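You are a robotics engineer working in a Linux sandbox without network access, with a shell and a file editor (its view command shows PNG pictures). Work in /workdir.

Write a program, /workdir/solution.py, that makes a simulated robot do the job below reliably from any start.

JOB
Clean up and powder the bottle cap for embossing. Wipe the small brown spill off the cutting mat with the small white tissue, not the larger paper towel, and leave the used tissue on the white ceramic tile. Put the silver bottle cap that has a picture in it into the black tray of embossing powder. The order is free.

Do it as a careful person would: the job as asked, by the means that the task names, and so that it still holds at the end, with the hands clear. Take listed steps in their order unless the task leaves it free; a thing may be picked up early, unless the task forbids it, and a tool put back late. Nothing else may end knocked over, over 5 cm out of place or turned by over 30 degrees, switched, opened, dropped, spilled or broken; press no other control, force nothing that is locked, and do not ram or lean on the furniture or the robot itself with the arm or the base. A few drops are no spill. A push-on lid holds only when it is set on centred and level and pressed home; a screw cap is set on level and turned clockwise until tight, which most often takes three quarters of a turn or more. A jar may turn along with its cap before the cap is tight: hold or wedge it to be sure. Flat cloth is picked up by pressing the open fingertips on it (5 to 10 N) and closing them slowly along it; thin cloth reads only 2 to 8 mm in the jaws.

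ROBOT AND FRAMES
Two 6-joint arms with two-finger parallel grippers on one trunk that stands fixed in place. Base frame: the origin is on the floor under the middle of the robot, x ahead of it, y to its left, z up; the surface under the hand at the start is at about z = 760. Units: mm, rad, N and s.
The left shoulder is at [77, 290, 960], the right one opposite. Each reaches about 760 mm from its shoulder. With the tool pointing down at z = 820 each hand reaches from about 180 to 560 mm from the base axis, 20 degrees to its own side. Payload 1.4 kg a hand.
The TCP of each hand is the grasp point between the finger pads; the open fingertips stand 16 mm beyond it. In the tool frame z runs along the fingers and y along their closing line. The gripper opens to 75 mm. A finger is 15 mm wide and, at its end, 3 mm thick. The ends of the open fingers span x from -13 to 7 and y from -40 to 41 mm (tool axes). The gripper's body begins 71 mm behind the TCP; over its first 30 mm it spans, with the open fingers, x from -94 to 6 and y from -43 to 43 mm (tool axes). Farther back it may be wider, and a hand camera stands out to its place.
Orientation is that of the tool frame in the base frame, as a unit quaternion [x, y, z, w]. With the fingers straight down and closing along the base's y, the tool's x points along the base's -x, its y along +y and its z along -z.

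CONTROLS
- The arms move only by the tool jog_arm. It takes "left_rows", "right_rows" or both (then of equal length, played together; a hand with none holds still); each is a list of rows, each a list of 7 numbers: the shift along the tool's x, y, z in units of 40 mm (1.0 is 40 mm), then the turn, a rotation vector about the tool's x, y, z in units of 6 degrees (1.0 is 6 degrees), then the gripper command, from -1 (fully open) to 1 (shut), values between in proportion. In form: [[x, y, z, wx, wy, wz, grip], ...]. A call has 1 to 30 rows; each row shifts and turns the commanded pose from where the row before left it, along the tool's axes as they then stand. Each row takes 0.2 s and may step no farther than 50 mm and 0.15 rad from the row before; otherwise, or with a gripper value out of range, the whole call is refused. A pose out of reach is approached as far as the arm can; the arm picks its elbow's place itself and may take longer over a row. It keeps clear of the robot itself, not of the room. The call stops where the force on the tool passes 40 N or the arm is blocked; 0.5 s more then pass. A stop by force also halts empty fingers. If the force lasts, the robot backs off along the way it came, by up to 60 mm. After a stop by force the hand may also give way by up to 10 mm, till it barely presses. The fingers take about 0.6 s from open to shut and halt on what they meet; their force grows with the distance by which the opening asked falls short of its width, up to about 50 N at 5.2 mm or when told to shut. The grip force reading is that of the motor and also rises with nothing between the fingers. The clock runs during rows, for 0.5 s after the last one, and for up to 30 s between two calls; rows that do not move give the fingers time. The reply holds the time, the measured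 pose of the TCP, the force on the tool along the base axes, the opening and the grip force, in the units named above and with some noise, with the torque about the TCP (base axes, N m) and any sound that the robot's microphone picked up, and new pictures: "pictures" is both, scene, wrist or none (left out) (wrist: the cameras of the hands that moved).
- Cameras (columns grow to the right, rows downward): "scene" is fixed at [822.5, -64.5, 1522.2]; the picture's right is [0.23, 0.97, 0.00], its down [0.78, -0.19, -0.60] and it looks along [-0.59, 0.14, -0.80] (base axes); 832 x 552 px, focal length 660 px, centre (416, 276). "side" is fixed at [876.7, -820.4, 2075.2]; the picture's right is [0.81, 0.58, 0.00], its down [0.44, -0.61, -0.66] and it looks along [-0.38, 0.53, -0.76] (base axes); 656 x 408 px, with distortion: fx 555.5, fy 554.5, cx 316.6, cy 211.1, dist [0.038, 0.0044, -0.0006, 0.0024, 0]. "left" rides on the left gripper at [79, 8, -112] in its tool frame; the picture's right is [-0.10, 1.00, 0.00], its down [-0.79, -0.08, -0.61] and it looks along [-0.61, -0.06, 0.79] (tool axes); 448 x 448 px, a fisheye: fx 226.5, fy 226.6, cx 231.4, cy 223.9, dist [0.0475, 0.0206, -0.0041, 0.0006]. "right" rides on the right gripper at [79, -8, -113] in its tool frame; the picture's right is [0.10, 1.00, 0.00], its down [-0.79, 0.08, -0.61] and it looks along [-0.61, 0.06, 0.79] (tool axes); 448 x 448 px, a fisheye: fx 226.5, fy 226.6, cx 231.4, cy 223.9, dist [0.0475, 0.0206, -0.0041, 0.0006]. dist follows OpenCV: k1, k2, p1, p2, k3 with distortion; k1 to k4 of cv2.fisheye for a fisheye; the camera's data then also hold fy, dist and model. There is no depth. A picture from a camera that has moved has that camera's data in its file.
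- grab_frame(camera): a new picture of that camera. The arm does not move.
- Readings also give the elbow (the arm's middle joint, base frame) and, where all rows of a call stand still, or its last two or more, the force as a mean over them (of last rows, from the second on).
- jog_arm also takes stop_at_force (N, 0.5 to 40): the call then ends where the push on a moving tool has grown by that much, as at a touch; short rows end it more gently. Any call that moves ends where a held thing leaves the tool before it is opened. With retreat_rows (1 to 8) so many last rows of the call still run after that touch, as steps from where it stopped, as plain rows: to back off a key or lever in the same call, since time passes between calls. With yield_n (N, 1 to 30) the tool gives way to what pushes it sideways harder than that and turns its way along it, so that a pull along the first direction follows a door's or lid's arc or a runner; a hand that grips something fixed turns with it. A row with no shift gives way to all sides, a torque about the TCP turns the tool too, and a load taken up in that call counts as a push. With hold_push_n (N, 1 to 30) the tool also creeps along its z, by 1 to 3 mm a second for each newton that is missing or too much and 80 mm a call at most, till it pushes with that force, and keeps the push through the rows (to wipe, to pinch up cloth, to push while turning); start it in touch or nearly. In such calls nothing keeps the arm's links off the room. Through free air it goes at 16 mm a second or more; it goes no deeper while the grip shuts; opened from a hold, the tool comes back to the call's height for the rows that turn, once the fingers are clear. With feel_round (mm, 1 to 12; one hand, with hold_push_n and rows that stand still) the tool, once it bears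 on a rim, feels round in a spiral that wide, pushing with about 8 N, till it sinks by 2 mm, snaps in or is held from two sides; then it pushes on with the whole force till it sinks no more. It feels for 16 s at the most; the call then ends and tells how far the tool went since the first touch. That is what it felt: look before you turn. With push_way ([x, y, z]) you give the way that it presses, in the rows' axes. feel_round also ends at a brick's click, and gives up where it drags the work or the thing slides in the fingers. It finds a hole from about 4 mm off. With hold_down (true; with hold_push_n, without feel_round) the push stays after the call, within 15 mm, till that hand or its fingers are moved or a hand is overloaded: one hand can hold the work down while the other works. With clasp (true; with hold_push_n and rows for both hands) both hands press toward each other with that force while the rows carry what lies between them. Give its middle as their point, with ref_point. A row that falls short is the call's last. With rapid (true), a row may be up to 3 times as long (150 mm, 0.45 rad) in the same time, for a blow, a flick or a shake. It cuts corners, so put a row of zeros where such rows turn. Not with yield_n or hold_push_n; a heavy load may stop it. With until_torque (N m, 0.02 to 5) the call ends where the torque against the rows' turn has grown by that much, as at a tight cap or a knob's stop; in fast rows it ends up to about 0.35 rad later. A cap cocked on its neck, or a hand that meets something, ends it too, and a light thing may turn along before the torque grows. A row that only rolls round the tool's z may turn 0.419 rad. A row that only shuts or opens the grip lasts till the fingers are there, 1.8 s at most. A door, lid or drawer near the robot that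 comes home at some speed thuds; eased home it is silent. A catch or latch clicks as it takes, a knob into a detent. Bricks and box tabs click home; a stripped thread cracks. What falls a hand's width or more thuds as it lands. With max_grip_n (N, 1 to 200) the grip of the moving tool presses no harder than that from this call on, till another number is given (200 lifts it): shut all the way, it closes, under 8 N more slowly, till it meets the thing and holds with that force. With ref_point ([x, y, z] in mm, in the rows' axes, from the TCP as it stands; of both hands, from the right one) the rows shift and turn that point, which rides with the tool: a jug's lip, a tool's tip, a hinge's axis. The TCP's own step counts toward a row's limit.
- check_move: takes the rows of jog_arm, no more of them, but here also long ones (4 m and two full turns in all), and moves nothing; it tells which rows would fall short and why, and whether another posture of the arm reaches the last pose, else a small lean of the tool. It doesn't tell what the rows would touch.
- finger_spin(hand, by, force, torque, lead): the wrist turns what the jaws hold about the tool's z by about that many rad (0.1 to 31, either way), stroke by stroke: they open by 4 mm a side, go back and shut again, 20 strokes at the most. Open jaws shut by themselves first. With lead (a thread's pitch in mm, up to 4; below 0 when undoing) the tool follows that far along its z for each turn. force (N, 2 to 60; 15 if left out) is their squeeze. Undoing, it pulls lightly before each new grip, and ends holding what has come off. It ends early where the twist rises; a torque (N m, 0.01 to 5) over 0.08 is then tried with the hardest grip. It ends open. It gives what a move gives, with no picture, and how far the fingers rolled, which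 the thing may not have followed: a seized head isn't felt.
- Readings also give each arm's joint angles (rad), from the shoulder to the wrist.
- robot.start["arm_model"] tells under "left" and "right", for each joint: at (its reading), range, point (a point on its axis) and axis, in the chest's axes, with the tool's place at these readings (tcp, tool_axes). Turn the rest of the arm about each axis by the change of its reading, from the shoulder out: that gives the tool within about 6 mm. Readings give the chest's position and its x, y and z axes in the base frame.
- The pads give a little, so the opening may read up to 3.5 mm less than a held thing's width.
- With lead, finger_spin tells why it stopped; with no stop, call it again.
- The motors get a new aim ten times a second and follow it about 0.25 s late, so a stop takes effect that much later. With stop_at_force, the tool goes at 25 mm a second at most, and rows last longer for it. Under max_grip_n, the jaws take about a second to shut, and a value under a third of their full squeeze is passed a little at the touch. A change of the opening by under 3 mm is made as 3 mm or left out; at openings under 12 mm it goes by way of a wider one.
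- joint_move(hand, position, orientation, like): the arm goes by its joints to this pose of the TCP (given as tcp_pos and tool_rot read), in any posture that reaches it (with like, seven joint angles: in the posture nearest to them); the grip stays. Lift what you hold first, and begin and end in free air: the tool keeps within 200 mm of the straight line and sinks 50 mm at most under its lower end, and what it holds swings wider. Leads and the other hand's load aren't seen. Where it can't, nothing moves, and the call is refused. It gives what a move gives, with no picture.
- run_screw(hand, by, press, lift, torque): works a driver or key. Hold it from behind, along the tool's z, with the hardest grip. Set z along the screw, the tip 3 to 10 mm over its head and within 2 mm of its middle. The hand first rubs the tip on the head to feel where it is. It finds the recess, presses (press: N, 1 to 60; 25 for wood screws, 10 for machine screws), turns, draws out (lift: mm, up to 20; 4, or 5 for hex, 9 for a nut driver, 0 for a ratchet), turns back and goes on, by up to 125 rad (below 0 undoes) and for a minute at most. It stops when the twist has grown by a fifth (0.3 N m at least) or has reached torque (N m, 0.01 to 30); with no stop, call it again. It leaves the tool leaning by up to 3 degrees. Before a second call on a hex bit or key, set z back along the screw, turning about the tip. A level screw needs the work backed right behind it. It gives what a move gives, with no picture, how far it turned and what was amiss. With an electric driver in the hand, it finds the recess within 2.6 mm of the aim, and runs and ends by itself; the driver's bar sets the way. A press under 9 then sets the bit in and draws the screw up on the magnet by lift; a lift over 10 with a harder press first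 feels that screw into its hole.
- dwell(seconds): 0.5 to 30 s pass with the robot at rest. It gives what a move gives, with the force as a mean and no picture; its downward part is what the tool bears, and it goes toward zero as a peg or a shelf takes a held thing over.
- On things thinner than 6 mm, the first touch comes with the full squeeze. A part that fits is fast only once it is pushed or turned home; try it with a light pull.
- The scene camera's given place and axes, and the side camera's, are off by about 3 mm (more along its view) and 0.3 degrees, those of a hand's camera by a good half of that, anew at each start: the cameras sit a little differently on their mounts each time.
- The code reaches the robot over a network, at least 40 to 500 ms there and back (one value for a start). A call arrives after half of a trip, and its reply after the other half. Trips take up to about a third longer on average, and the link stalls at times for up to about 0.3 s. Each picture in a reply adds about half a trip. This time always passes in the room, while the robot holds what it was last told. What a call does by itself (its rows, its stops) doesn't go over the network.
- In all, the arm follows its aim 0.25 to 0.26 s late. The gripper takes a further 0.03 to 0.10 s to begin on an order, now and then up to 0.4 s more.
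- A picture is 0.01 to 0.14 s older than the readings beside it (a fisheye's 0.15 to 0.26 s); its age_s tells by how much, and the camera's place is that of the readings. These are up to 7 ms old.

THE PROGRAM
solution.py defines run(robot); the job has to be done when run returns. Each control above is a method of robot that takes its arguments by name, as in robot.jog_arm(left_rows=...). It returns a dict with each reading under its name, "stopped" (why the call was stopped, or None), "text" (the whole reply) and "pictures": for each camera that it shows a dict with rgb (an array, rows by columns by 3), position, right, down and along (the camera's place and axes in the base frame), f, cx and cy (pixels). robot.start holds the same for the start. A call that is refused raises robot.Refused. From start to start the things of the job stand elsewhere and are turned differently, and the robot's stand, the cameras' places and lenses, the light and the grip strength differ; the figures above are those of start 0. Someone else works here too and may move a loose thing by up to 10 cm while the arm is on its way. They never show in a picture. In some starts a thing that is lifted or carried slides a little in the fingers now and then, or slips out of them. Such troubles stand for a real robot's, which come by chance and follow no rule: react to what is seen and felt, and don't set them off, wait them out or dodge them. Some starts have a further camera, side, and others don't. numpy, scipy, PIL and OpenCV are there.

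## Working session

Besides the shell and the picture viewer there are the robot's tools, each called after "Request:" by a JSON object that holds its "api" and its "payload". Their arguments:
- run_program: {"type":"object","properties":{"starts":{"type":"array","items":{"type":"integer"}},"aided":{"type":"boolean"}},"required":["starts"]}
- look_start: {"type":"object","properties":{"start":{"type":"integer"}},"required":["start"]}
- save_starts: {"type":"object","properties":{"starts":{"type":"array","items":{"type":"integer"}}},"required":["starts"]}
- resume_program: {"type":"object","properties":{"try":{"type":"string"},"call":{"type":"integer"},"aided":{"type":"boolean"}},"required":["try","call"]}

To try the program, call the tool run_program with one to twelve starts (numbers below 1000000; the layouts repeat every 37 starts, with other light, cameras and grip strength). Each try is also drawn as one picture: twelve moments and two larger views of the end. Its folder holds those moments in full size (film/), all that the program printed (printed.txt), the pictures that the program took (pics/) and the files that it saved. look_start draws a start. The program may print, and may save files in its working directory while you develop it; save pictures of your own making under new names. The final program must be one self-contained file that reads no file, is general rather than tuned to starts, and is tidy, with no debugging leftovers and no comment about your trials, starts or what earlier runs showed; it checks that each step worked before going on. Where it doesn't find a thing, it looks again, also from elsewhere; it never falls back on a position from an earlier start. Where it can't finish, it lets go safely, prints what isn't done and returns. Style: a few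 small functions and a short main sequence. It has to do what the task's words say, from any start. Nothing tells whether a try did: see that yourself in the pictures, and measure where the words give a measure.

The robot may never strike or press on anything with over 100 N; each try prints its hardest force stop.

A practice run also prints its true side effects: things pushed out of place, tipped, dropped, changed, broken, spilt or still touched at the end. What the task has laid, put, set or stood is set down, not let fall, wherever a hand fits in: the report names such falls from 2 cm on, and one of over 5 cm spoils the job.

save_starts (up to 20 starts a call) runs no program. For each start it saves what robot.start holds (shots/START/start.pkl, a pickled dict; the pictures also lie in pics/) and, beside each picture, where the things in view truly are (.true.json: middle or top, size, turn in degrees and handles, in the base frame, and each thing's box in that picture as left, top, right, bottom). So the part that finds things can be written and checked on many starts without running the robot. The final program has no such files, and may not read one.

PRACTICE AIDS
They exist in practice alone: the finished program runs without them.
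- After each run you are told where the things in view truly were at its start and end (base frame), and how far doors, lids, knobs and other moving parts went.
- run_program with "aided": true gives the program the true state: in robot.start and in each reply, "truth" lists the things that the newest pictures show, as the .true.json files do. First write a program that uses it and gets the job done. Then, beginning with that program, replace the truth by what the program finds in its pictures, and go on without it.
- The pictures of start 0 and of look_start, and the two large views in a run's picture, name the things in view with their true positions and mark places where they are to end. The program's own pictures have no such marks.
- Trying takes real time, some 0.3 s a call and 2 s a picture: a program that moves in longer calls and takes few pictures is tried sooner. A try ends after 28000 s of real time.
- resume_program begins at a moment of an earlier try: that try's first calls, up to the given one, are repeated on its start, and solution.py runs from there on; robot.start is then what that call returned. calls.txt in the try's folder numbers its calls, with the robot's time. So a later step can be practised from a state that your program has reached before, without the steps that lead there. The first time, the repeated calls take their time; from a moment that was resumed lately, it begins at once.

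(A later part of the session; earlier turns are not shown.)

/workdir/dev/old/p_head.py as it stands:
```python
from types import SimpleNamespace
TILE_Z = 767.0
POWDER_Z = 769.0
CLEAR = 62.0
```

```bash
cd /workdir/dev; ls; cat build.sh; echo ------; cat p_head.py; echo ------; cat vis.py
```

```text
build.sh
cam.py
det.py
devwrap.py
e1.py
e10.py
e11.py
e2.py
e3.py
e4.py
e5.py
e6.py
e7.py
e8.py
e9.py
ev.sh
full.py
h.png
h2.png
kin.py
lib.py
m.py
m0.png
m1.py
m12.png
m16.png
m2.py
m4.png
m8.png
old
p_det.py
p_det_old.py
p_hand.py
p_hand_old.py
p_head.py
reg0.py
show.py
t1.py
t2.py
t3.py
t4.py
t5.py
t6.py
t7.py
tab.py
tdet.py
tdet0.py
top_a.png
top_b.png
tops.py
treg.py
vis.py
x2.py
x3.py
x4.py
x5.py
x6.py
x6b.py
xlib.py
z.py
z0.png
zt.py
cd /workdir/dev; cat vis.py p_head.py p_det.py p_hand.py m2.py devwrap.py $* > ../solution.py; python -m py_compile ../solution.py
------
from types import SimpleNamespace
TILE_Z = 767.0
POWDER_Z = 773.0
CARRY = 80.0
------
import itertools

import cv2
import numpy as np
from scipy.spatial.transform import Rotation

MAT_Z = 762.0
UP = np.array([0.0, 0.0, 1.0])


def project(pic, points):
    """Pixel coordinates of base-frame points."""
    d = np.asarray(points, float) - pic["position"]
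    x, y, z = d @ pic["right"], d @ pic["down"], d @ pic["along"]
    k = pic.get("dist", np.zeros(5))
    if pic.get("model") == "fisheye":
        r = np.hypot(x, y) + 1e-9
        t = np.arctan2(r, z)
        s = t * np.polyval([*k[::-1], 1], t * t) / r
        u, v = x * s, y * s
    else:
        x, y = x / np.maximum(z, 1), y / np.maximum(z, 1)
        r2 = x * x + y * y
        s = 1 + r2 * (k[0] + r2 * (k[1] + r2 * k[4]))
        u = x * s + 2 * k[2] * x * y + k[3] * (r2 + 2 * x * x)
        v = y * s + 2 * k[3] * x * y + k[2] * (r2 + 2 * y * y)
    return np.stack([pic["cx"] + pic["f"] * u, pic["cy"] + pic.get("fy", pic["f"]) * v], -1)


def plane(centre, half, z=MAT_Z):
    """A level square of points 1 mm apart; rows run along x, columns along y."""
    steps = np.arange(-half, half + 1)
    x, y = np.meshgrid(centre[0] + steps, centre[1] + steps, indexing="ij")
    return np.stack([x, y, np.full(x.shape, z)], -1)


def top_view(pic, points):
    """The picture resampled at these points; black where it shows nothing."""
    return cv2.remap(pic["rgb"], project(pic, points).astype(np.float32), None, cv2.INTER_CUBIC)


def displaced(pic, turn, pivot, shift):
    """The same picture with its camera turned about a pivot and shifted."""
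    axes = {key: turn @ pic[key] for key in ("right", "down", "along")}
    return {**pic, **axes, "position": pivot + turn @ (pic["position"] - pivot) + shift}


def markings(view, blur):
    """The fine print and the coarse patches of a top view, free of shading; zero on dark things."""
    grey = np.log(view.astype(np.float32).mean(-1) + 8)
    fine = np.clip(grey - cv2.medianBlur((grey * 44).astype(np.uint8), 9) / np.float32(44), -0.12, 0.12)
    lit = cv2.erode((grey > np.percentile(grey, 75) - 0.8).astype(np.uint8), np.ones((11, 11)))
    return [(cv2.GaussianBlur(g, (0, 0), blur) - cv2.GaussianBlur(g, (0, 0), 6)) * lit for g in (fine, grey)]


def search_alignment(pic, chart, centre):
    """Coarse camera pose: the turn, height and shift at which the mat best fits the chart."""
    wanted, points = markings(top_view(chart, plane(centre, 110)), 2), plane(centre, 85)
    best, best_score = pic, -np.inf
    for *angles, lift in itertools.product(*[(-6, -3, 0, 3, 6)] * 3, (-9, 0, 9)):
        guess = displaced(pic, Rotation.from_rotvec(angles, degrees=True).as_matrix(), centre, lift * UP)
        seen = markings(top_view(guess, points), 2)
        scores = sum(cv2.matchTemplate(a, b, cv2.TM_CCOEFF_NORMED) for a, b in zip(wanted, seen))
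        if scores.max() > best_score:
            row, column = np.unravel_index(scores.argmax(), scores.shape)
            best, best_score = displaced(guess, np.eye(3), centre, [row - 25, column - 25, 0]), scores.max()
    return best


def refine_alignment(pic, chart, centre):
    """Fine camera pose by Gauss-Newton steps on the mat's print; also the correlation and the share of the view used."""
    points = plane(centre, 90)
    for blur in (2.5, 1.2):
        wanted = markings(top_view(chart, points), blur)[0]
        for _ in range(6):
            seen = markings(top_view(pic, points), blur)[0]
            used = cv2.erode((wanted * seen != 0).astype(np.uint8), np.ones((3, 3))) > 0
            if used.mean() < 0.15:
                return pic, 0.0, 0.0
            gx, gy = (g[used] for g in np.gradient((wanted + seen) / 2))
            ray = points[used] - pic["position"]
            slope = np.stack([gx, gy, -(gx * ray[:, 0] + gy * ray[:, 1]) / ray[:, 2]], -1)
            jacobian = np.hstack([slope, np.cross(points[used] - centre, slope)])
            step = np.linalg.lstsq(jacobian, (seen - wanted)[used], rcond=None)[0]
            pic = displaced(pic, Rotation.from_rotvec(step[3:]).as_matrix(), centre, step[:3])
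    return pic, np.corrcoef(wanted[used], seen[used])[0, 1], used.mean()
```

```bash
cd /workdir/dev; cat p_det.py; echo ------; cat p_hand.py
```

```text
# ---------------------------------------------------------------- finding things

def disc(radius):
    return cv2.getStructuringElement(cv2.MORPH_ELLIPSE, (2 * radius + 1, 2 * radius + 1))


def describe(outline, view, points):
    """Place, size and colour (relative to its surroundings) of one patch of a top view."""
    x, y, w, h = cv2.boundingRect(outline)
    x0, y0 = max(x - 10, 0), max(y - 10, 0)
    crop = view[y0:y + h + 10, x0:x + w + 10] + 1.0
    mask = cv2.drawContours(np.zeros(crop.shape[:2], np.uint8), [outline - [x0, y0]], 0, 1, -1)
    inner, outer = crop[mask > 0], crop[cv2.dilate(mask, disc(8)) > cv2.dilate(mask, disc(3))]
    core = cv2.erode(mask, disc(3)) > 0
    (column, row), sides, _ = cv2.minAreaRect(outline)
    return SimpleNamespace(
        at=points[0, 0] + [row, column, 0], length=max(sides), width=min(sides),
        fill=cv2.contourArea(outline) / np.prod(sides),
        tone=np.median(inner, 0) / np.median(outer, 0), seen=np.mean(outer.max(-1) > 1),
        pixels=crop[core], offsets=np.argwhere(core) + [y0 - row, x0 - column])


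def patches(pic, points, areas, dark=False):
    """The pale (or dark) patches of a top view, cut out at a ladder of thresholds on brightness and on colour."""
    view = top_view(pic, points)
    red, _, blue = cv2.split(cv2.GaussianBlur(view + np.float32(1), (0, 0), 0.8))
    for channel, levels in ((blue, np.geomspace(12, 245, 36)), (blue / red, np.geomspace(0.3, 1.3, 28))):
        for level in levels:
            mask = cv2.morphologyEx(((channel > level) != dark).astype(np.uint8), cv2.MORPH_OPEN, disc(2))
            for outline in cv2.findContours(mask, cv2.RETR_LIST, cv2.CHAIN_APPROX_NONE)[0]:
                inside = 0 < outline.min() and outline.max() < len(view) - 1
                if inside and areas[0] < -cv2.contourArea(outline, oriented=True) < areas[1]:
                    patch = describe(outline, view, points)
                    if patch.seen > 0.97:
                        yield patch


def steadiest(found):
    """The patch that comes out at the most thresholds, or None."""
    found = list(found)
    groups = [[p for p in found if np.linalg.norm(p.at - q.at) < 6] for q in found]
    group = max(groups, key=len, default=[])
    return group[len(group) // 2] if len(group) > 1 else None


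def find_tissue(pic, near, reach):
    return steadiest(p for p in patches(pic, plane(near, reach + 45, MAT_Z + 1), (1500, 3600))
                     if 50 < p.length < 70 and 36 < p.width < 54 and p.fill > 0.78 and p.tone[2] > 1.5)


def find_tile(pic, near, reach):
    return steadiest(p for p in patches(pic, plane(near, reach + 80, TILE_Z), (7000, 13000))
                     if 88 < p.width and p.length < 115 and p.fill > 0.9 and 1.15 < p.tone[2] / p.tone[0] and 0.7 < p.tone[0] < 2.2)


def find_tray(pic, near, reach):
    """The pale powder inside the black walls; its middle lies at half the walls' height."""
    return steadiest(p for p in patches(pic, plane(near, reach + 100, MAT_Z + 24), (6000, 18000))
                     if 105 < p.length < 170 and 65 < p.width < 125 and p.fill > 0.82 and p.tone[0] > 2.2)


def find_spill(pic, near, reach):
    return steadiest(p for p in patches(pic, plane(near, reach + 30), (150, 1500), dark=True)
                     if p.length < 50 and p.fill > 0.6 and p.tone[2] < 0.5 and p.tone[0] > 1.3 * p.tone[1]
                     and p.tone[1] > 1.25 * p.tone[2] and p.tone[0] < 0.85)


def ring_mean(image, inner, outer, sector=None):
    """Mean over a ring (or one eighth of it) around every pixel."""
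    x, y = np.mgrid[-outer:outer + 1, -outer:outer + 1]
    kernel = (inner <= np.hypot(x, y)) & (np.hypot(x, y) <= outer)
    if sector is not None:
        kernel &= np.round(np.arctan2(y, x) * 4 / np.pi) % 8 == sector
    return cv2.filter2D(image, -1, kernel.astype(np.float32) / kernel.sum())


def find_cap(pic, near, reach):
    """A pale disc with a red picture in its middle, and darker ground all round it."""
    points = plane(near, reach + 25, MAT_Z + 2)
    red, green, blue = cv2.split(np.log(top_view(pic, points).astype(np.float32) + 8))
    picture = ring_mean(red - green, 0, 8) - ring_mean(red - green, 12, 22)
    pale = np.sort([ring_mean(blue, 8, 13, s) - ring_mean(blue, 19, 24, s) for s in range(8)], 0)[1]
    fits = (picture > 0.15) & (pale > 0.1)
    if fits.sum() < 10:
        return None
    best = points[np.unravel_index(np.where(fits, picture + pale, -1).argmax(), fits.shape)]
    rim = ring_mean(blue - green, 11, 16) - ring_mean(blue - green, 18, 22)
    rim[np.linalg.norm(points - best, axis=-1) > 7] = -1
    return SimpleNamespace(at=points[np.unravel_index(rim.argmax(), rim.shape)])


def find_room(pic, near, reach):
    """A bare spot close to a place."""
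    points = plane(near, reach + 60)
    view = cv2.GaussianBlur(np.log(top_view(pic, points) + 8.0), (0, 0), 3)
    bare = np.abs(view - np.median(view, (0, 1))).max(-1) < 0.3
    room = cv2.distanceTransform(np.pad(bare[1:-1, 1:-1], 1).astype(np.uint8), cv2.DIST_L2, 5)
    worth = np.minimum(room, 60) - 0.3 * np.linalg.norm(points - near, axis=-1)
    return points[np.unravel_index(worth.argmax(), worth.shape)]


def stain(pic, centre):
    """How much brown lies on the mat around a place, and where its middle is."""
    points = plane(centre, 45)
    red, _, blue = cv2.split(cv2.GaussianBlur(np.log(top_view(pic, points) + 4.0), (0, 0), 1.5))
    brown = red - blue - np.median(red - blue)
    brown *= (brown > 0.09) & (red < np.median(red) + 0.05) & (np.linalg.norm(points - centre, axis=-1) < 42)
    return brown.sum(), (np.tensordot(brown, points, 2) + centre) / (brown.sum() + 1)


def bears_tissue(tile):
    """Whether something cream of the tissue's size lies well within the tile."""
    red, _, blue = np.log(tile.pixels).T
    cream = red - blue > np.percentile(red - blue, 20) + 0.12
    log('cream', cream.sum(), tile.offsets[cream].mean(0) if cream.any() else None)
    return cream.sum() > 300 and np.linalg.norm(tile.offsets[cream].mean(0)) < 28


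def bears_cap(tray):
    """Whether the cap's red picture shows in the powder."""
    red, green, _ = np.log(tray.pixels).T
    log('red', np.sum(red - green > np.median(red - green) + 0.4))
    return np.sum(red - green > np.median(red - green) + 0.4) > 30


def tall_things(pic, at):
    """A map of the tall black things around a place: what is dark at both their heights."""
    greys = [cv2.blur(top_view(pic, plane(at, 170, MAT_Z + height)).mean(-1), (3, 3)) for height in (20, 42)]
    return np.maximum(*greys) < 0.45 * np.median(greys[0][greys[0] > 1])


def footprint(frame):
    """On the same map, the room that the fingers and the hand's camera need up to that height."""
    side, slope = frame[:2, 1], -frame[:2, 2] / frame[2, 2]
    out = slope / np.linalg.norm(slope)
    back, front = -42 * slope - 6 * out, 30 * out
    corners = [back + 44 * side, back - 44 * side, front - 34 * side, front + 34 * side]
    needed = cv2.fillConvexPoly(np.zeros((341, 341), np.uint8), np.int32(170 + np.fliplr(corners)), 1)
    x, y, height = frame @ [73, 0, -128]
    return cv2.circle(needed, (int(170 + y), int(170 + x)), 28, 1, -1) if height < 78 else needed


def find_wad(pic, near, reach):
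    return None
------


# ---------------------------------------------------------------- moving a hand

TIP = np.array([6.0, 0.0, 16.0])


class Trouble(Exception):
    """A step has not worked."""


def apart(a, b):
    return np.hypot(*(a - b)[:2])


def level(point, z):
    return np.append(point[:2], z)


class Hand:
    """One arm, steered by the point between its fingertips, in the frame of the chart."""

    def __init__(self, robot, name):
        self.robot, self.name, self.reading = robot, name, robot.start
        self.base = np.array(robot.start["arm_model"][name]["point"][0]) + robot.start["chest position"]
        self.chart, self.aligned, self.parked = None, False, False
        self.turn_error, self.shift_error = np.eye(3), np.zeros(3)
        self.gap, self.held, self.taken_from = 75.0, None, None

    def read(self, key):
        return np.array(self.reading[f"{self.name}_{key}"], float)

    @property
    def frame(self):
        return self.turn_error @ Rotation.from_quat(self.read("tool_rot")).as_matrix()

    @property
    def tip(self):
        return self.read("tcp_pos") + self.shift_error + self.frame @ TIP

    def reach(self, point):
        return apart(point, self.base)

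    def lean_for(self, point, twist=0.0):
        """How far the fingers have to lean outward to reach the point, in degrees."""
        return max(0.225 * (self.reach(point) - 455) / np.cos(np.radians(twist)), 20)

    def frame_for(self, point, twist=0.0):
        """Fingers down with a level closing line, heading away from the arm's base but for the twist."""
        x, y, _ = point - self.base
        angles = np.degrees(np.arctan2(y, x)) + twist, 180 - min(self.lean_for(point, twist), 45)
        return Rotation.from_euler("ZY", angles, degrees=True).as_matrix()

    def jog(self, shift=np.zeros(3), frame=None, gap=None, step=8.0, rows=1, rest=0, **options):
        """Shift the fingertips along the base axes, while turning into a frame and going to an opening."""
        frame = self.frame if frame is None else frame
        gap = self.gap if gap is None else gap
        shift = shift + (self.frame - frame) @ TIP
        turn = Rotation.from_matrix(self.frame.T @ frame).as_rotvec()
        count = int(np.ceil(max(np.linalg.norm(shift) / step, np.linalg.norm(turn) / 0.09, rows)))
        plan = []
        for i, opening in enumerate(np.linspace(self.gap, gap, count + 1)[1:]):
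            axes = Rotation.from_quat(self.read("tool_rot")) * Rotation.from_rotvec(turn * i / count)
            plan.append([*axes.inv().apply(shift) / count / 40, *np.degrees(turn) / count / 6, 1 - opening / 37.5])
        plan = np.array(plan + [[0] * 6 + plan[-1][6:]] * rest).tolist()
        self.gap, self.parked = gap, False
        for first in range(0, len(plan), 30):
            self.reading = self.robot.jog_arm(**{f"{self.name}_rows": plan[first:first + 30]}, **options)
            if self.held and self.read("finger_gap") < self.held.thinnest:
                lost, self.held = self.held, None
                lost.at = level(self.tip, MAT_Z)
                raise Trouble(f"the {lost.name} is not in the fingers")
            if self.reading["stopped"]:
                raise Trouble(f"the {self.name} arm stopped: {self.reading['stopped']}")

    def go(self, point, frame=None, within=12.0, **options):
        """Move by what the hand lacks of this pose, up to four times, which takes up the joints' lag."""
        for gain in (1, 0.7, 0.7, 0.7):
            self.jog(gain * (point - self.tip), frame, **options)
            if np.linalg.norm(point - self.tip) < within:
                return
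        if np.linalg.norm(point - self.tip) > within + 12:
            raise Trouble(f"the {self.name} hand does not get where it is sent")

    def rise(self):
        """Straight up, clear of everything on the desk."""
        if self.tip[2] < MAT_Z + CARRY - 15:
            self.go(level(self.tip, MAT_Z + CARRY), within=15, step=10)

    def travel(self, point, height, twist=0.0, **options):
        self.rise()
        self.go(level(point, MAT_Z + height), self.frame_for(point, twist), step=15 if self.held else 25, **options)

    def park(self):
        """Out to the arm's own side, clear of the other arm and of the cameras' view."""
        if not self.parked:
            self.travel(self.base + [220, 150 * np.sign(self.base[1]), 0], 200, within=40)
            self.parked = True

    def press(self, depth):
        """Rest the fingertips on the mat with the command this far beyond, drawing back by what the wrist gives."""
        along = self.frame[:, 2]
        way = -UP + 0.9 * level(along, 0) / along[2]
        command = self.tip[2]
        for _ in range(8):
            pressed = self.tip[2] - command
            if pressed > depth - 1.5 and (self.tip[2] < MAT_Z + 6 or pressed > depth + 4):
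                break
            down = max(depth + 1 - pressed, 5)
            command -= down
            self.jog(down * way, step=5, rest=1)
        if abs(self.tip[2] - MAT_Z) > 14:
            raise Trouble(f"the {self.name} hand did not come down on the mat")

    def look(self, align=True):
        """A picture of the hand's camera; laying it over the chart tells where the hand truly is."""
        raw = self.robot.grab_frame(camera=self.name)["pictures"][self.name]
        tcp = self.read("tcp_pos")
        pic = displaced(raw, self.turn_error, tcp, self.shift_error)
        if not align:
            return pic
        centre = level((pic["position"] + self.tip) / 2, MAT_Z)
        fitted, match, share = refine_alignment(pic, self.chart, centre)
        if match < 0.65 or not self.aligned:
            fresh = refine_alignment(search_alignment(pic, self.chart, centre), self.chart, centre)
            fitted, match, share = max((fitted, match, share), fresh, key=lambda fit: fit[1] + 0.2 * (fit is fresh and not self.aligned))
        self.match = (match, share)
        if match < 0.55:
            return pic
        axes = [[p[key] for key in ("right", "down", "along")] for p in (fitted, raw)]
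        self.turn_error = Rotation.align_vectors(*axes)[0].as_matrix()
        self.shift_error = fitted["position"] + self.turn_error @ (tcp - raw["position"]) - tcp
        self.aligned = True
        return fitted
```

```bash
cd /workdir/dev; cat m2.py; echo ------; cat devwrap.py; echo -----; cat x6b.py; echo ----; cat lib.py; cat ev.sh; cat zt.py; cat full.py
```

```text
# ---------------------------------------------------------------- the job

MIDDLE = np.array([490.0, 0.0, MAT_Z])
LOOKOUTS = [(500, -90), (490, 130), (380, -150), (400, 260), (580, 0)]
TRIES = 6


def nearest(hands, point):
    """The hand nearest to a place; the other one makes way."""
    hand, other = sorted(hands, key=lambda hand: hand.reach(point))
    other.park()
    return hand


def overview(hands, camera="scene"):
    for hand in hands:
        hand.park()
    return hands[0].robot.grab_frame(camera=camera)["pictures"][camera]


def views(hands):
    """New pictures of the desk: from the fixed cameras first, then from the hands."""
    for camera in ("scene", "side"):
        if camera in hands[0].robot.start["pictures"]:
            yield overview(hands, camera)
    for x, y in LOOKOUTS:
        point = np.array([x, y, MAT_Z])
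        hand = nearest(hands, point)
        hand.travel(point, 130)
        yield hand.look()


def locate(hands, thing):
    """Look for a thing from close by: where it last was, then wherever a search of the desk suggests."""
    guesses = itertools.chain([thing], (thing.find(pic, MIDDLE, 330) for pic in views(hands)))
    for guess in guesses:
        log('guess', thing.name, guess and guess.at)
        if guess and guess.at is not None and min(hand.reach(guess.at) for hand in hands) < 690:
            hand = nearest(hands, guess.at)
            hand.travel(guess.at + 30 * (hand.base - guess.at) / hand.reach(guess.at), 120)
            found = thing.find(hand.look(), guess.at, 130)
            log('found', thing.name, found and found.at)
            if found:
                thing.at = found.at
                return found
    raise Trouble(f"the {thing.name} was not found")


def plan_grip(hands, at, goal):
    """The hand and twist with room for the fingers, an upright grip and, if it can be, reach for the goal."""
    tall = tall_things(overview(hands), at)

    def cost(option):
        hand, twist = option
        lean, cramped = hand.lean_for(at, twist), np.sum(tall * footprint(hand.frame_for(at, twist)))
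        return cramped / 15 + max(lean, min(hand.lean_for(goal), 40)) + 0.3 * lean + 10 * max(lean - 45, 0) + 0.05 * abs(twist)

    return min(itertools.product(hands, range(-60, 61, 15)), key=cost)


def pick(hands, thing, goal):
    """Come down over a thing, watching it, rest the fingertips on the mat and close them slowly."""
    at = locate(hands, thing).at
    hand, twist = plan_grip(hands, at, goal)
    log('PLAN', thing.name, hand.name, twist, at)
    hand.travel(at, CARRY, twist, gap=thing.opening)
    frame = hand.frame_for(at, twist)
    for height in (60, 34):
        hand.go(level(at, MAT_Z + height), frame, 8)
        found = thing.find(hand.look(), at, 40)
        log('found', found and found.at - at)
        if not found or apart(found.at, at) > 25:
            raise Trouble(f"the {thing.name} is no longer where it was")
        at = level(found.at, MAT_Z)
    hand.go(at + 18 * UP, frame, 8)
    hand.go(at + 7 * UP, frame, 3)
    hand.press(thing.depth); hand.look(); log('target', at)
    hand.jog(gap=0, rows=12, rest=2, max_grip_n=thing.squeeze)
    hand.held, hand.taken_from = thing, at
    thing.find = thing.find_again
    hand.jog((thing.depth + 10) * UP)
    hand.rise(); hand.look(False)
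    return hand


def set_down(hand, at):
    """Lower what the hand holds onto a place, let go of it and rise."""
    frame = hand.frame_for(at)
    for height, within in ((50, 10), (25, 8), (10, 5), (2, 3)):
        hand.go(at + height * UP, frame, within)
    hand.look(False)
    thing, hand.held = hand.held, None
    thing.at = at
    hand.jog(gap=thing.release, rows=8, rest=2); hand.look(False)
    hand.rise()


def put(hand, place, surface):
    """Carry the held thing over its place, make sure where that is now, and set it down."""
    for height in (CARRY, CARRY, 130, CARRY):
        hand.travel(place.at, height)
        found = place.find(hand.look(align=False), place.at, 130)
        log('found', place.name, found and found.at - place.at)
        if found:
            moved, place.at = apart(found.at, place.at), found.at
            if moved < 25:
                return set_down(hand, level(place.at, surface))
    raise Trouble(f"the {place.name} is no longer where it was")


def measure(hand, spill):
    hand.travel(spill.at + 30 * (spill.at - hand.base) / hand.reach(spill.at), 85)
    return stain(hand.look(), spill.at)


def wipe(hand, spill):
    """Let the tissue soak up the puddle, then brush to and fro, till no more than a thin film shows."""
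    amount, at = measure(hand, spill)
    spill.amount = spill.amount or amount
    for _ in range(3):
        frame = hand.frame_for(at)
        hand.go(at + 30 * UP, frame)
        hand.look()
        for height, within in ((11, 4), (4, 3)):
            hand.go(at + height * UP, frame, within)
        hand.robot.dwell(seconds=10)
        for stroke in (22, -44, 44, -44, 26):
            hand.jog(stroke * frame[:, 1], step=4)
        hand.robot.dwell(seconds=15)
        amount, at = measure(hand, spill)
        log('RES', len(LOG), round(amount), round(spill.amount), round(amount / spill.amount, 3), at - spill.at)
        spill.gone = amount < 0.4 * spill.amount
        if spill.gone:
            return


def clean_up(hands, spill, tissue, tile):
    """Whether the tissue has done its work and lies on the tile; if not, go about it."""
    if bears_tissue(locate(hands, tile)) and spill.amount:
        return True
    if spill.at is None:
        locate(hands, spill)
    hand = pick(hands, tissue, tile.at)
    if not spill.gone:
        wipe(hand, spill)
    put(hand, tile, TILE_Z)


def powder_cap(hands, cap, tray):
    """Whether the cap lies in the tray; if not, bring it there, or to where the other hand can take it."""
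    if bears_cap(locate(hands, tray)):
        return True
    room = find_room(overview(hands), MIDDLE, 80)
    hand = pick(hands, cap, tray.at)
    if hand.lean_for(tray.at) < 40:
        put(hand, tray, POWDER_Z)
    else:
        log('room', room)
        hand.travel(room, CARRY)
        hand.look()
        set_down(hand, room)


def let_go(hands):
    """Put back what a hand still holds."""
    for hand in hands:
        if hand.held:
            hand.travel(hand.taken_from, CARRY)
            set_down(hand, hand.taken_from)


def persist(step, hands, *things):
    """Repeat a step till it finds its work done."""
    for _ in range(TRIES):
        try:
            let_go(hands)
            if step(hands, *things):
                return True
        except (Trouble, hands[0].robot.Refused) as trouble:
            print(f"Trying again: {trouble}")
            log('TROUBLE', trouble)
    return False


def setup(robot):
    hands = [Hand(robot, name) for name in ("left", "right")]
    chart = overview(hands)
    for hand in hands:
        hand.chart = chart
    LOG.append(('chart', 'scene', None, None, {'pictures': {'scene': chart}}))
    spill = SimpleNamespace(name="spill", find=find_spill, at=None, amount=0, gone=False)
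    tile = SimpleNamespace(name="tile", find=find_tile, at=None)
    tray = SimpleNamespace(name="tray", find=find_tray, at=None)
    tissue = SimpleNamespace(name="tissue", find=find_tissue, find_again=find_wad, at=None, opening=24, depth=18, squeeze=20, thinnest=0.6, release=72)
    cap = SimpleNamespace(name="cap", find=find_cap, find_again=find_cap, at=None, opening=45, depth=14, squeeze=4, thinnest=24, release=48)
    return hands, spill, tile, tray, tissue, cap


def run(robot):
    hands, spill, tile, tray, tissue, cap = setup(robot)
    if not persist(clean_up, hands, spill, tissue, tile):
        print("Not done: the used tissue is not on the tile.")
    if not spill.gone:
        print("Not done: the spill is not wiped off.")
    if not persist(powder_cap, hands, cap, tray):
        print("Not done: the cap is not in the tray.")
    let_go(hands)
    for hand in hands:
        hand.park()
------


# ---- development logging (not part of the final program)
import pickle, traceback
np.set_printoptions(precision=1, suppress=True, linewidth=200)
LOG = []; TXT = open('log.txt', 'w')
def log(*a): print(*a, file=TXT, flush=True)
def angles(R):
    a = Rotation.from_matrix(R @ np.diag([-1, 1, -1.])).as_euler('ZXY', degrees=True); return np.array([a[0], -a[2], a[1]])
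import sys
def _who():
    f = sys._getframe(2); n = []
    while f and f.f_code.co_name not in ('run',) and len(n) < 2:
        if f.f_code.co_name not in ('go', '_m', '_g', '<genexpr>', '<lambda>', '_s'): n.append(f.f_code.co_name[:9])
        f = f.f_back
    return '/'.join(n[::-1])
_jog, _look, _go = Hand.jog, Hand.look, Hand.go
def _g(s, point, *a, **k):
    s._goal = point
    try: return _go(s, point, *a, **k)
    finally: s._goal = None
def _m(s, *a, **k):
    try: return _jog(s, *a, **k)
    finally: _ml(s)
def _ml(s):
    g = getattr(s, '_goal', None)
    log(f"    {s.name[0]} {_who():19s} t={s.reading['time']:.0f} at", s.tip, angles(s.frame), 'off', '-' if g is None else s.tip - g, 'F', s.read('wrist_force'), 'gap', s.read('finger_gap'), s.read('gripper_force'), s.reading['stopped'] or '', *[f'!{k}: {v}' for k, v in s.reading.items() if 'reach' in k or 'short' in k or 'sound' in k or 'clear' in k])
def _l(s, *a, **k):
    pic = _look(s, *a, **k)
    LOG.append((_who(), s.name, s.tip, s.frame, {'pictures': {s.name: pic}, s.name + '_tcp_pos': s.read('tcp_pos')}))
    log(f"#{len(LOG):<3d}{s.name[0]} {_who():19s} look at", s.tip, angles(s.frame), 'match %.2f %.2f err' % getattr(s, "match", (-1, -1)), s.shift_error, Rotation.from_matrix(s.turn_error).as_rotvec(degrees=True))
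    return pic
Hand.jog, Hand.look, Hand.go = _m, _l, _g
_run = run
def run(robot):
    try: _run(robot)
    except Exception: log(traceback.format_exc()); raise
    finally: pickle.dump(LOG, open('log.pkl', 'wb'))
-----

ORDER = ['snap','flick','in','out','side','spread','twist']
def run(robot):
    h = Hand(robot, 'right'); h.gap = float(np.clip(h.read('finger_gap'), 0, 75))
    def true(name):
        for c in ('right', 'scene'):
            rep = robot.grab_frame(camera=c); T = rep['truth']; T = T.get('things', T) if isinstance(T, dict) else T
            if c == 'right': LOG.append(('x', 'right', h.tip, h.frame, rep))
            for t in T:
                if t.get('name') == name and 'centre' in t: return np.array(t['centre'], float)
    at = level(true('ceramic tile'), 767); frame = h.frame_for(at); side = frame[:, 1]; out = np.cross(side, UP)
    h.travel(at, 70, gap=30)
    print('start', true('small tissue') - at)
    def down(d=14):
        h.go(at + 25 * UP, frame); h.go(at + 8 * UP, frame, 3); z = h.tip[2]
        h.jog(-(d + 8) * UP - 0.33 * d * out, step=5, rest=1)
    for m in ORDER:
        try:
            if m == 'flick':
                h.go(at + 45 * UP, frame)
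                for _ in range(2): h.reading = robot.jog_arm(right_rows=[[0, 0, -1.5, 0, 0, 0, .2], [0] * 6 + [.2], [0, 0, 1.5, 0, 0, 0, .2], [0] * 6 + [.2]], rapid=True)
            if m == 'spread':
                h.jog(gap=10, rows=3, rest=2); down(); h.jog(gap=40, rows=15, rest=2)
            if m in ('in', 'out', 'side'):
                h.jog(gap=30, rows=1); down(8 if m != 'side' else 8)
                d = {'in': -out, 'out': out, 'side': side}[m]
                h.jog(28 * d, step=3)
                if m == 'side': h.jog(-50 * d, step=3)
            if m == 'twist':
                down(10)
                for t in (35, -35, 0): h.jog(frame=h.frame_for(at, t))
            if m == 'snap':
                h.go(at + 20 * UP, frame); h.jog(gap=4, rows=1, rest=3); h.jog(gap=60, rows=1, rest=3); h.jog(gap=30)
        except Trouble as e: print(e)
        h.jog(20 * UP); h.go(at + 65 * UP, frame)
        t = true('small tissue') - at; print(m, t, len(LOG))
        if t[2] < 15: break
_run = run
def run(robot):
    try: _run(robot)
    finally: pickle.dump(LOG, open('log.pkl', 'wb'))
----
exec(''.join(open('/workdir/dev/'+f).read() for f in ('vis.py','p_head.py','p_det.py')))
import pickle, glob
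from cam import grid, save, truth, load
np.set_printoptions(precision=2,suppress=True,linewidth=200)
def logs(run,s): return pickle.load(open(f'/workdir/runs/{run}_start{s}/log.pkl','rb'))
def P(l): return l[4]['pictures'][l[1]]
# events of a run
for d in /workdir/runs/$1_start*; do echo "== ${d##*/}: $(grep -hE '^(RES|TROUBLE|cream|red|Traceback)' $d/log.txt | cut -c1-70 | tr '\n' '|' | cut -c1-${2:-400})"; done
from lib import *
import sys
ims=[]
for a in sys.argv[1:]:
    run,s,ks=a.split(':'); L=logs(run,s)
    for k in ks.split(','):
        im=cv2.resize(P(L[int(k)-1])['rgb'][125:235,145:315],None,fx=1.8,fy=1.8,interpolation=cv2.INTER_CUBIC)
        im=(255*(im/255)**0.7).astype(np.uint8); cv2.putText(im,f'{run}:{s}:{k}',(3,14),0,0.5,(255,255,0),1); ims.append(im)
save('h.png',grid(ims,4))
from cam import *
import sys
ims=[]
for a in sys.argv[2:]:
    s,ks=a.split(':')
    L=pickle.load(open(f'../runs/{sys.argv[1]}_start{s}/log.pkl','rb'))
    for k in ks.split(','):
        tag,n,p,R,r=L[int(k)-1]
        im=r['pictures'][n]['rgb']
        im=cv2.resize(im,(416,276)) if n in('scene','side') else im[20:296,16:432].copy()
        cv2.putText(im,f'{s}:{k} {tag}',(3,18),0,0.5,(255,255,0),1); ims.append(im)
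save('h.png',grid(ims,3))
```

Request:
{"api": "resume_program", "payload": {"try": "020_start3", "call": 78, "aided": true}}

```text
start 3: the program ran to its end; ended at 212 s after 24 calls; force stops 0; side effects: none; picture: runs/021_start3/film.png
truly, at the start (base frame, mm): small tissue middle [565.0, -39.0, 763.0], its own corners [[529.0, -29.0, 762.0], [546.0, -71.0, 762.0], [601.0, -49.0, 762.0], [585.0, -7.0, 762.0]], 100% lying open; ceramic tile top [300.0, -100.0, 767.0], turned -93.0 degrees; picture bottle cap middle [569.0, 52.0, 764.0], turned 103.0 degrees; powder tray middle [494.0, 290.0, 783.0], turned 6.0 degrees; ceramic tile middle [300.0, -100.0, 763.0], turned -90.0 degrees; circle punch middle [583.0, -193.0, 787.0], turned 78.0 degrees; punch lever middle [588.0, -222.0, 797.0], turned to -0.0 degrees (shut 0.0, open 14.0); teaspoon middle [502.0, 470.0, 768.0], turned 0.0 degrees
truly, at the end (base frame, mm): small tissue middle [281.0, -141.0, 771.0], its own corners [[287.0, -137.0, 767.0], [265.0, -137.0, 780.0], [284.0, -148.0, 777.0], [296.0, -138.0, 767.0]], 25% lying open; ceramic tile top [300.0, -100.0, 767.0], turned -93.0 degrees; picture bottle cap middle [569.0, 52.0, 764.0], turned 103.0 degrees; powder tray middle [494.0, 290.0, 783.0], turned 6.0 degrees; ceramic tile middle [300.0, -100.0, 763.0], turned -90.0 degrees; circle punch middle [583.0, -193.0, 787.0], turned 78.0 degrees; punch lever middle [588.0, -222.0, 797.0], turned to -0.0 degrees (shut 0.0, open 14.0); teaspoon middle [502.0, 470.0, 768.0], turned 0.0 degrees; sorting dish middle [490.0, 600.0, 777.0], turned -90.0 degrees; tweezers middle [478.0, -408.0, 764.0], turned 0.0 degrees; blank bottle cap middle [637.0, -222.0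, 776.0], turned -90.0 degrees; tweezers leaf middle [480.0, -414.0, 764.0], turned to -0.0 degrees (shut 0.0, open 5.0); ink pad lid middle [662.0, 2.0, 775.0], turned 59.0 degrees; embossing ink pad middle [662.0, 2.0, 768.0], turned 59.0 degrees; tin lid middle [480.0, 730.0, 791.0], turned -90.0 degrees; wooden block middle [670.0, -236.0, 768.0], turned -12.0 degrees
truly, parts that move: punch lever turns from 0 (shut) to 14 (open) degrees: -0 at the start, -0 to -0 on the way, -0 at the end; tweezers leaf turns from 0 (shut) to 5 (open) degrees: -0 at the start, -0 to -0 on the way, -0 at the end; heat tool switch slides from 0 (shut) to 12 (open) mm: 0 at the start, 0 to 0 on the way, 0 at the end; lighter safety switch slides from 0 (shut) to 5 (open) mm: 0 at the start, 0 to 0 on the way, 0 at the end; lighter trigger slides from 0 (shut) to 8 (open) mm: -0 at the start, -0 to -0 on the way, -0 at the end
start [ 15. -19.  50.]
snap [  7. -18.  46.] 3
flick [  9. -16.  48.] 4
in [-19. -41.   4.] 5
```

Request:
{"api": "resume_program", "payload": {"try": "017_start25", "call": 62, "aided": true}}

```text
start 25: the program ran to its end; ended at 139 s after 10 calls; force stops 0; side effects: none; picture: runs/022_start25/film.png
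truly, at the start (base frame, mm): small tissue middle [615.0, -39.0, 763.0], its own corners [[579.0, -29.0, 762.0], [596.0, -71.0, 762.0], [651.0, -49.0, 762.0], [635.0, -7.0, 762.0]], 100% lying open; ceramic tile top [350.0, -100.0, 767.0], turned -93.0 degrees; picture bottle cap middle [583.0, 15.0, 764.0], turned -45.0 degrees; powder tray middle [542.0, 156.0, 783.0], turned 137.0 degrees; ceramic tile middle [350.0, -100.0, 763.0], turned -90.0 degrees; punch lever middle [638.0, -222.0, 797.0], turned to -0.0 degrees (shut 0.0, open 14.0); circle punch middle [633.0, -193.0, 787.0], turned 78.0 degrees; tweezers middle [528.0, -408.0, 764.0], turned 0.0 degrees; tweezers leaf middle [530.0, -414.0, 764.0], turned to -0.0 degrees (shut 0.0, open 5.0)
truly, at the end (base frame, mm): small tissue middle [373.0, -129.0, 772.0], its own corners [[355.0, -123.0, 770.0], [364.0, -144.0, 776.0], [386.0, -134.0, 767.0], [385.0, -124.0, 767.0]], 25% lying open; ceramic tile top [350.0, -100.0, 767.0], turned -93.0 degrees; picture bottle cap middle [583.0, 15.0, 764.0], turned -45.0 degrees; powder tray middle [542.0, 156.0, 783.0], turned 137.0 degrees; ceramic tile middle [350.0, -100.0, 763.0], turned -90.0 degrees; circle punch middle [633.0, -193.0, 787.0], turned 78.0 degrees; punch lever middle [638.0, -222.0, 797.0], turned to -0.0 degrees (shut 0.0, open 14.0); tweezers middle [528.0, -408.0, 764.0], turned 0.0 degrees; blank bottle cap middle [687.0, -222.0, 776.0], turned -90.0 degrees; sorting dish middle [540.0, 600.0, 777.0], turned -90.0 degrees; teaspoon middle [552.0, 470.0, 768.0], turned 0.0 degrees; tweezers leaf middle [530.0, -414.0, 764.0], turned to -0.0 degrees (shut 0.0, open 5.0); ink pad lid middle [712.0, 2.0, 775.0], turned 59.0 degrees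; embossing ink pad middle [712.0, 2.0, 768.0], turned 59.0 degrees; wooden block middle [720.0, -236.0, 768.0], turned -12.0 degrees; cutting mat middle [751.0, 0.0, 761.0], turned -90.0 degrees
truly, parts that move: punch lever turns from 0 (shut) to 14 (open) degrees: -0 at the start, -0 to -0 on the way, -0 at the end; tweezers leaf turns from 0 (shut) to 5 (open) degrees: -0 at the start, -0 to -0 on the way, -0 at the end; heat tool switch slides from 0 (shut) to 12 (open) mm: 0 at the start, 0 to 0 on the way, 0 at the end; lighter safety switch slides from 0 (shut) to 5 (open) mm: 0 at the start, 0 to 0 on the way, 0 at the end; lighter trigger slides from 0 (shut) to 8 (open) mm: -0 at the start, -0 to -0 on the way, -0 at the end
start [ 23. -29.   5.]
snap [ 23. -29.   5.] 3
```

```bash
cd /workdir/dev; python zt.py 021:3:1,2,3,4,5 ; grep -n "" ../runs/020_start19/calls.txt | sed -n 135,160p | cut -c1-150
```

```text
135:135 281.4 s jog_arm
136:136 283.6 s jog_arm
137:137 284.6 s jog_arm
138:138 285.9 s jog_arm
139:139 286.1 s grab_frame
140:140 287.6 s jog_arm
141:141 289.0 s jog_arm
142:142 290.2 s jog_arm
143:143 291.0 s jog_arm
144:144 291.1 s grab_frame
145:145 294.0 s jog_arm
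146:146 294.1 s grab_frame
147:147 296.1 s jog_arm
148:148 297.1 s jog_arm
149:149 298.3 s jog_arm
150:150 298.4 s grab_frame
151:151 305.2 s jog_arm
152:152 305.3 s grab_frame
153:153 336.1 s dwell
154:154 366.7 s dwell
155:155 397.3 s dwell
156:156 427.9 s dwell
157:157 458.4 s dwell
158:158 489.0 s dwell
159:159 489.8 s jog_arm
160:160 489.9 s grab_frame
```

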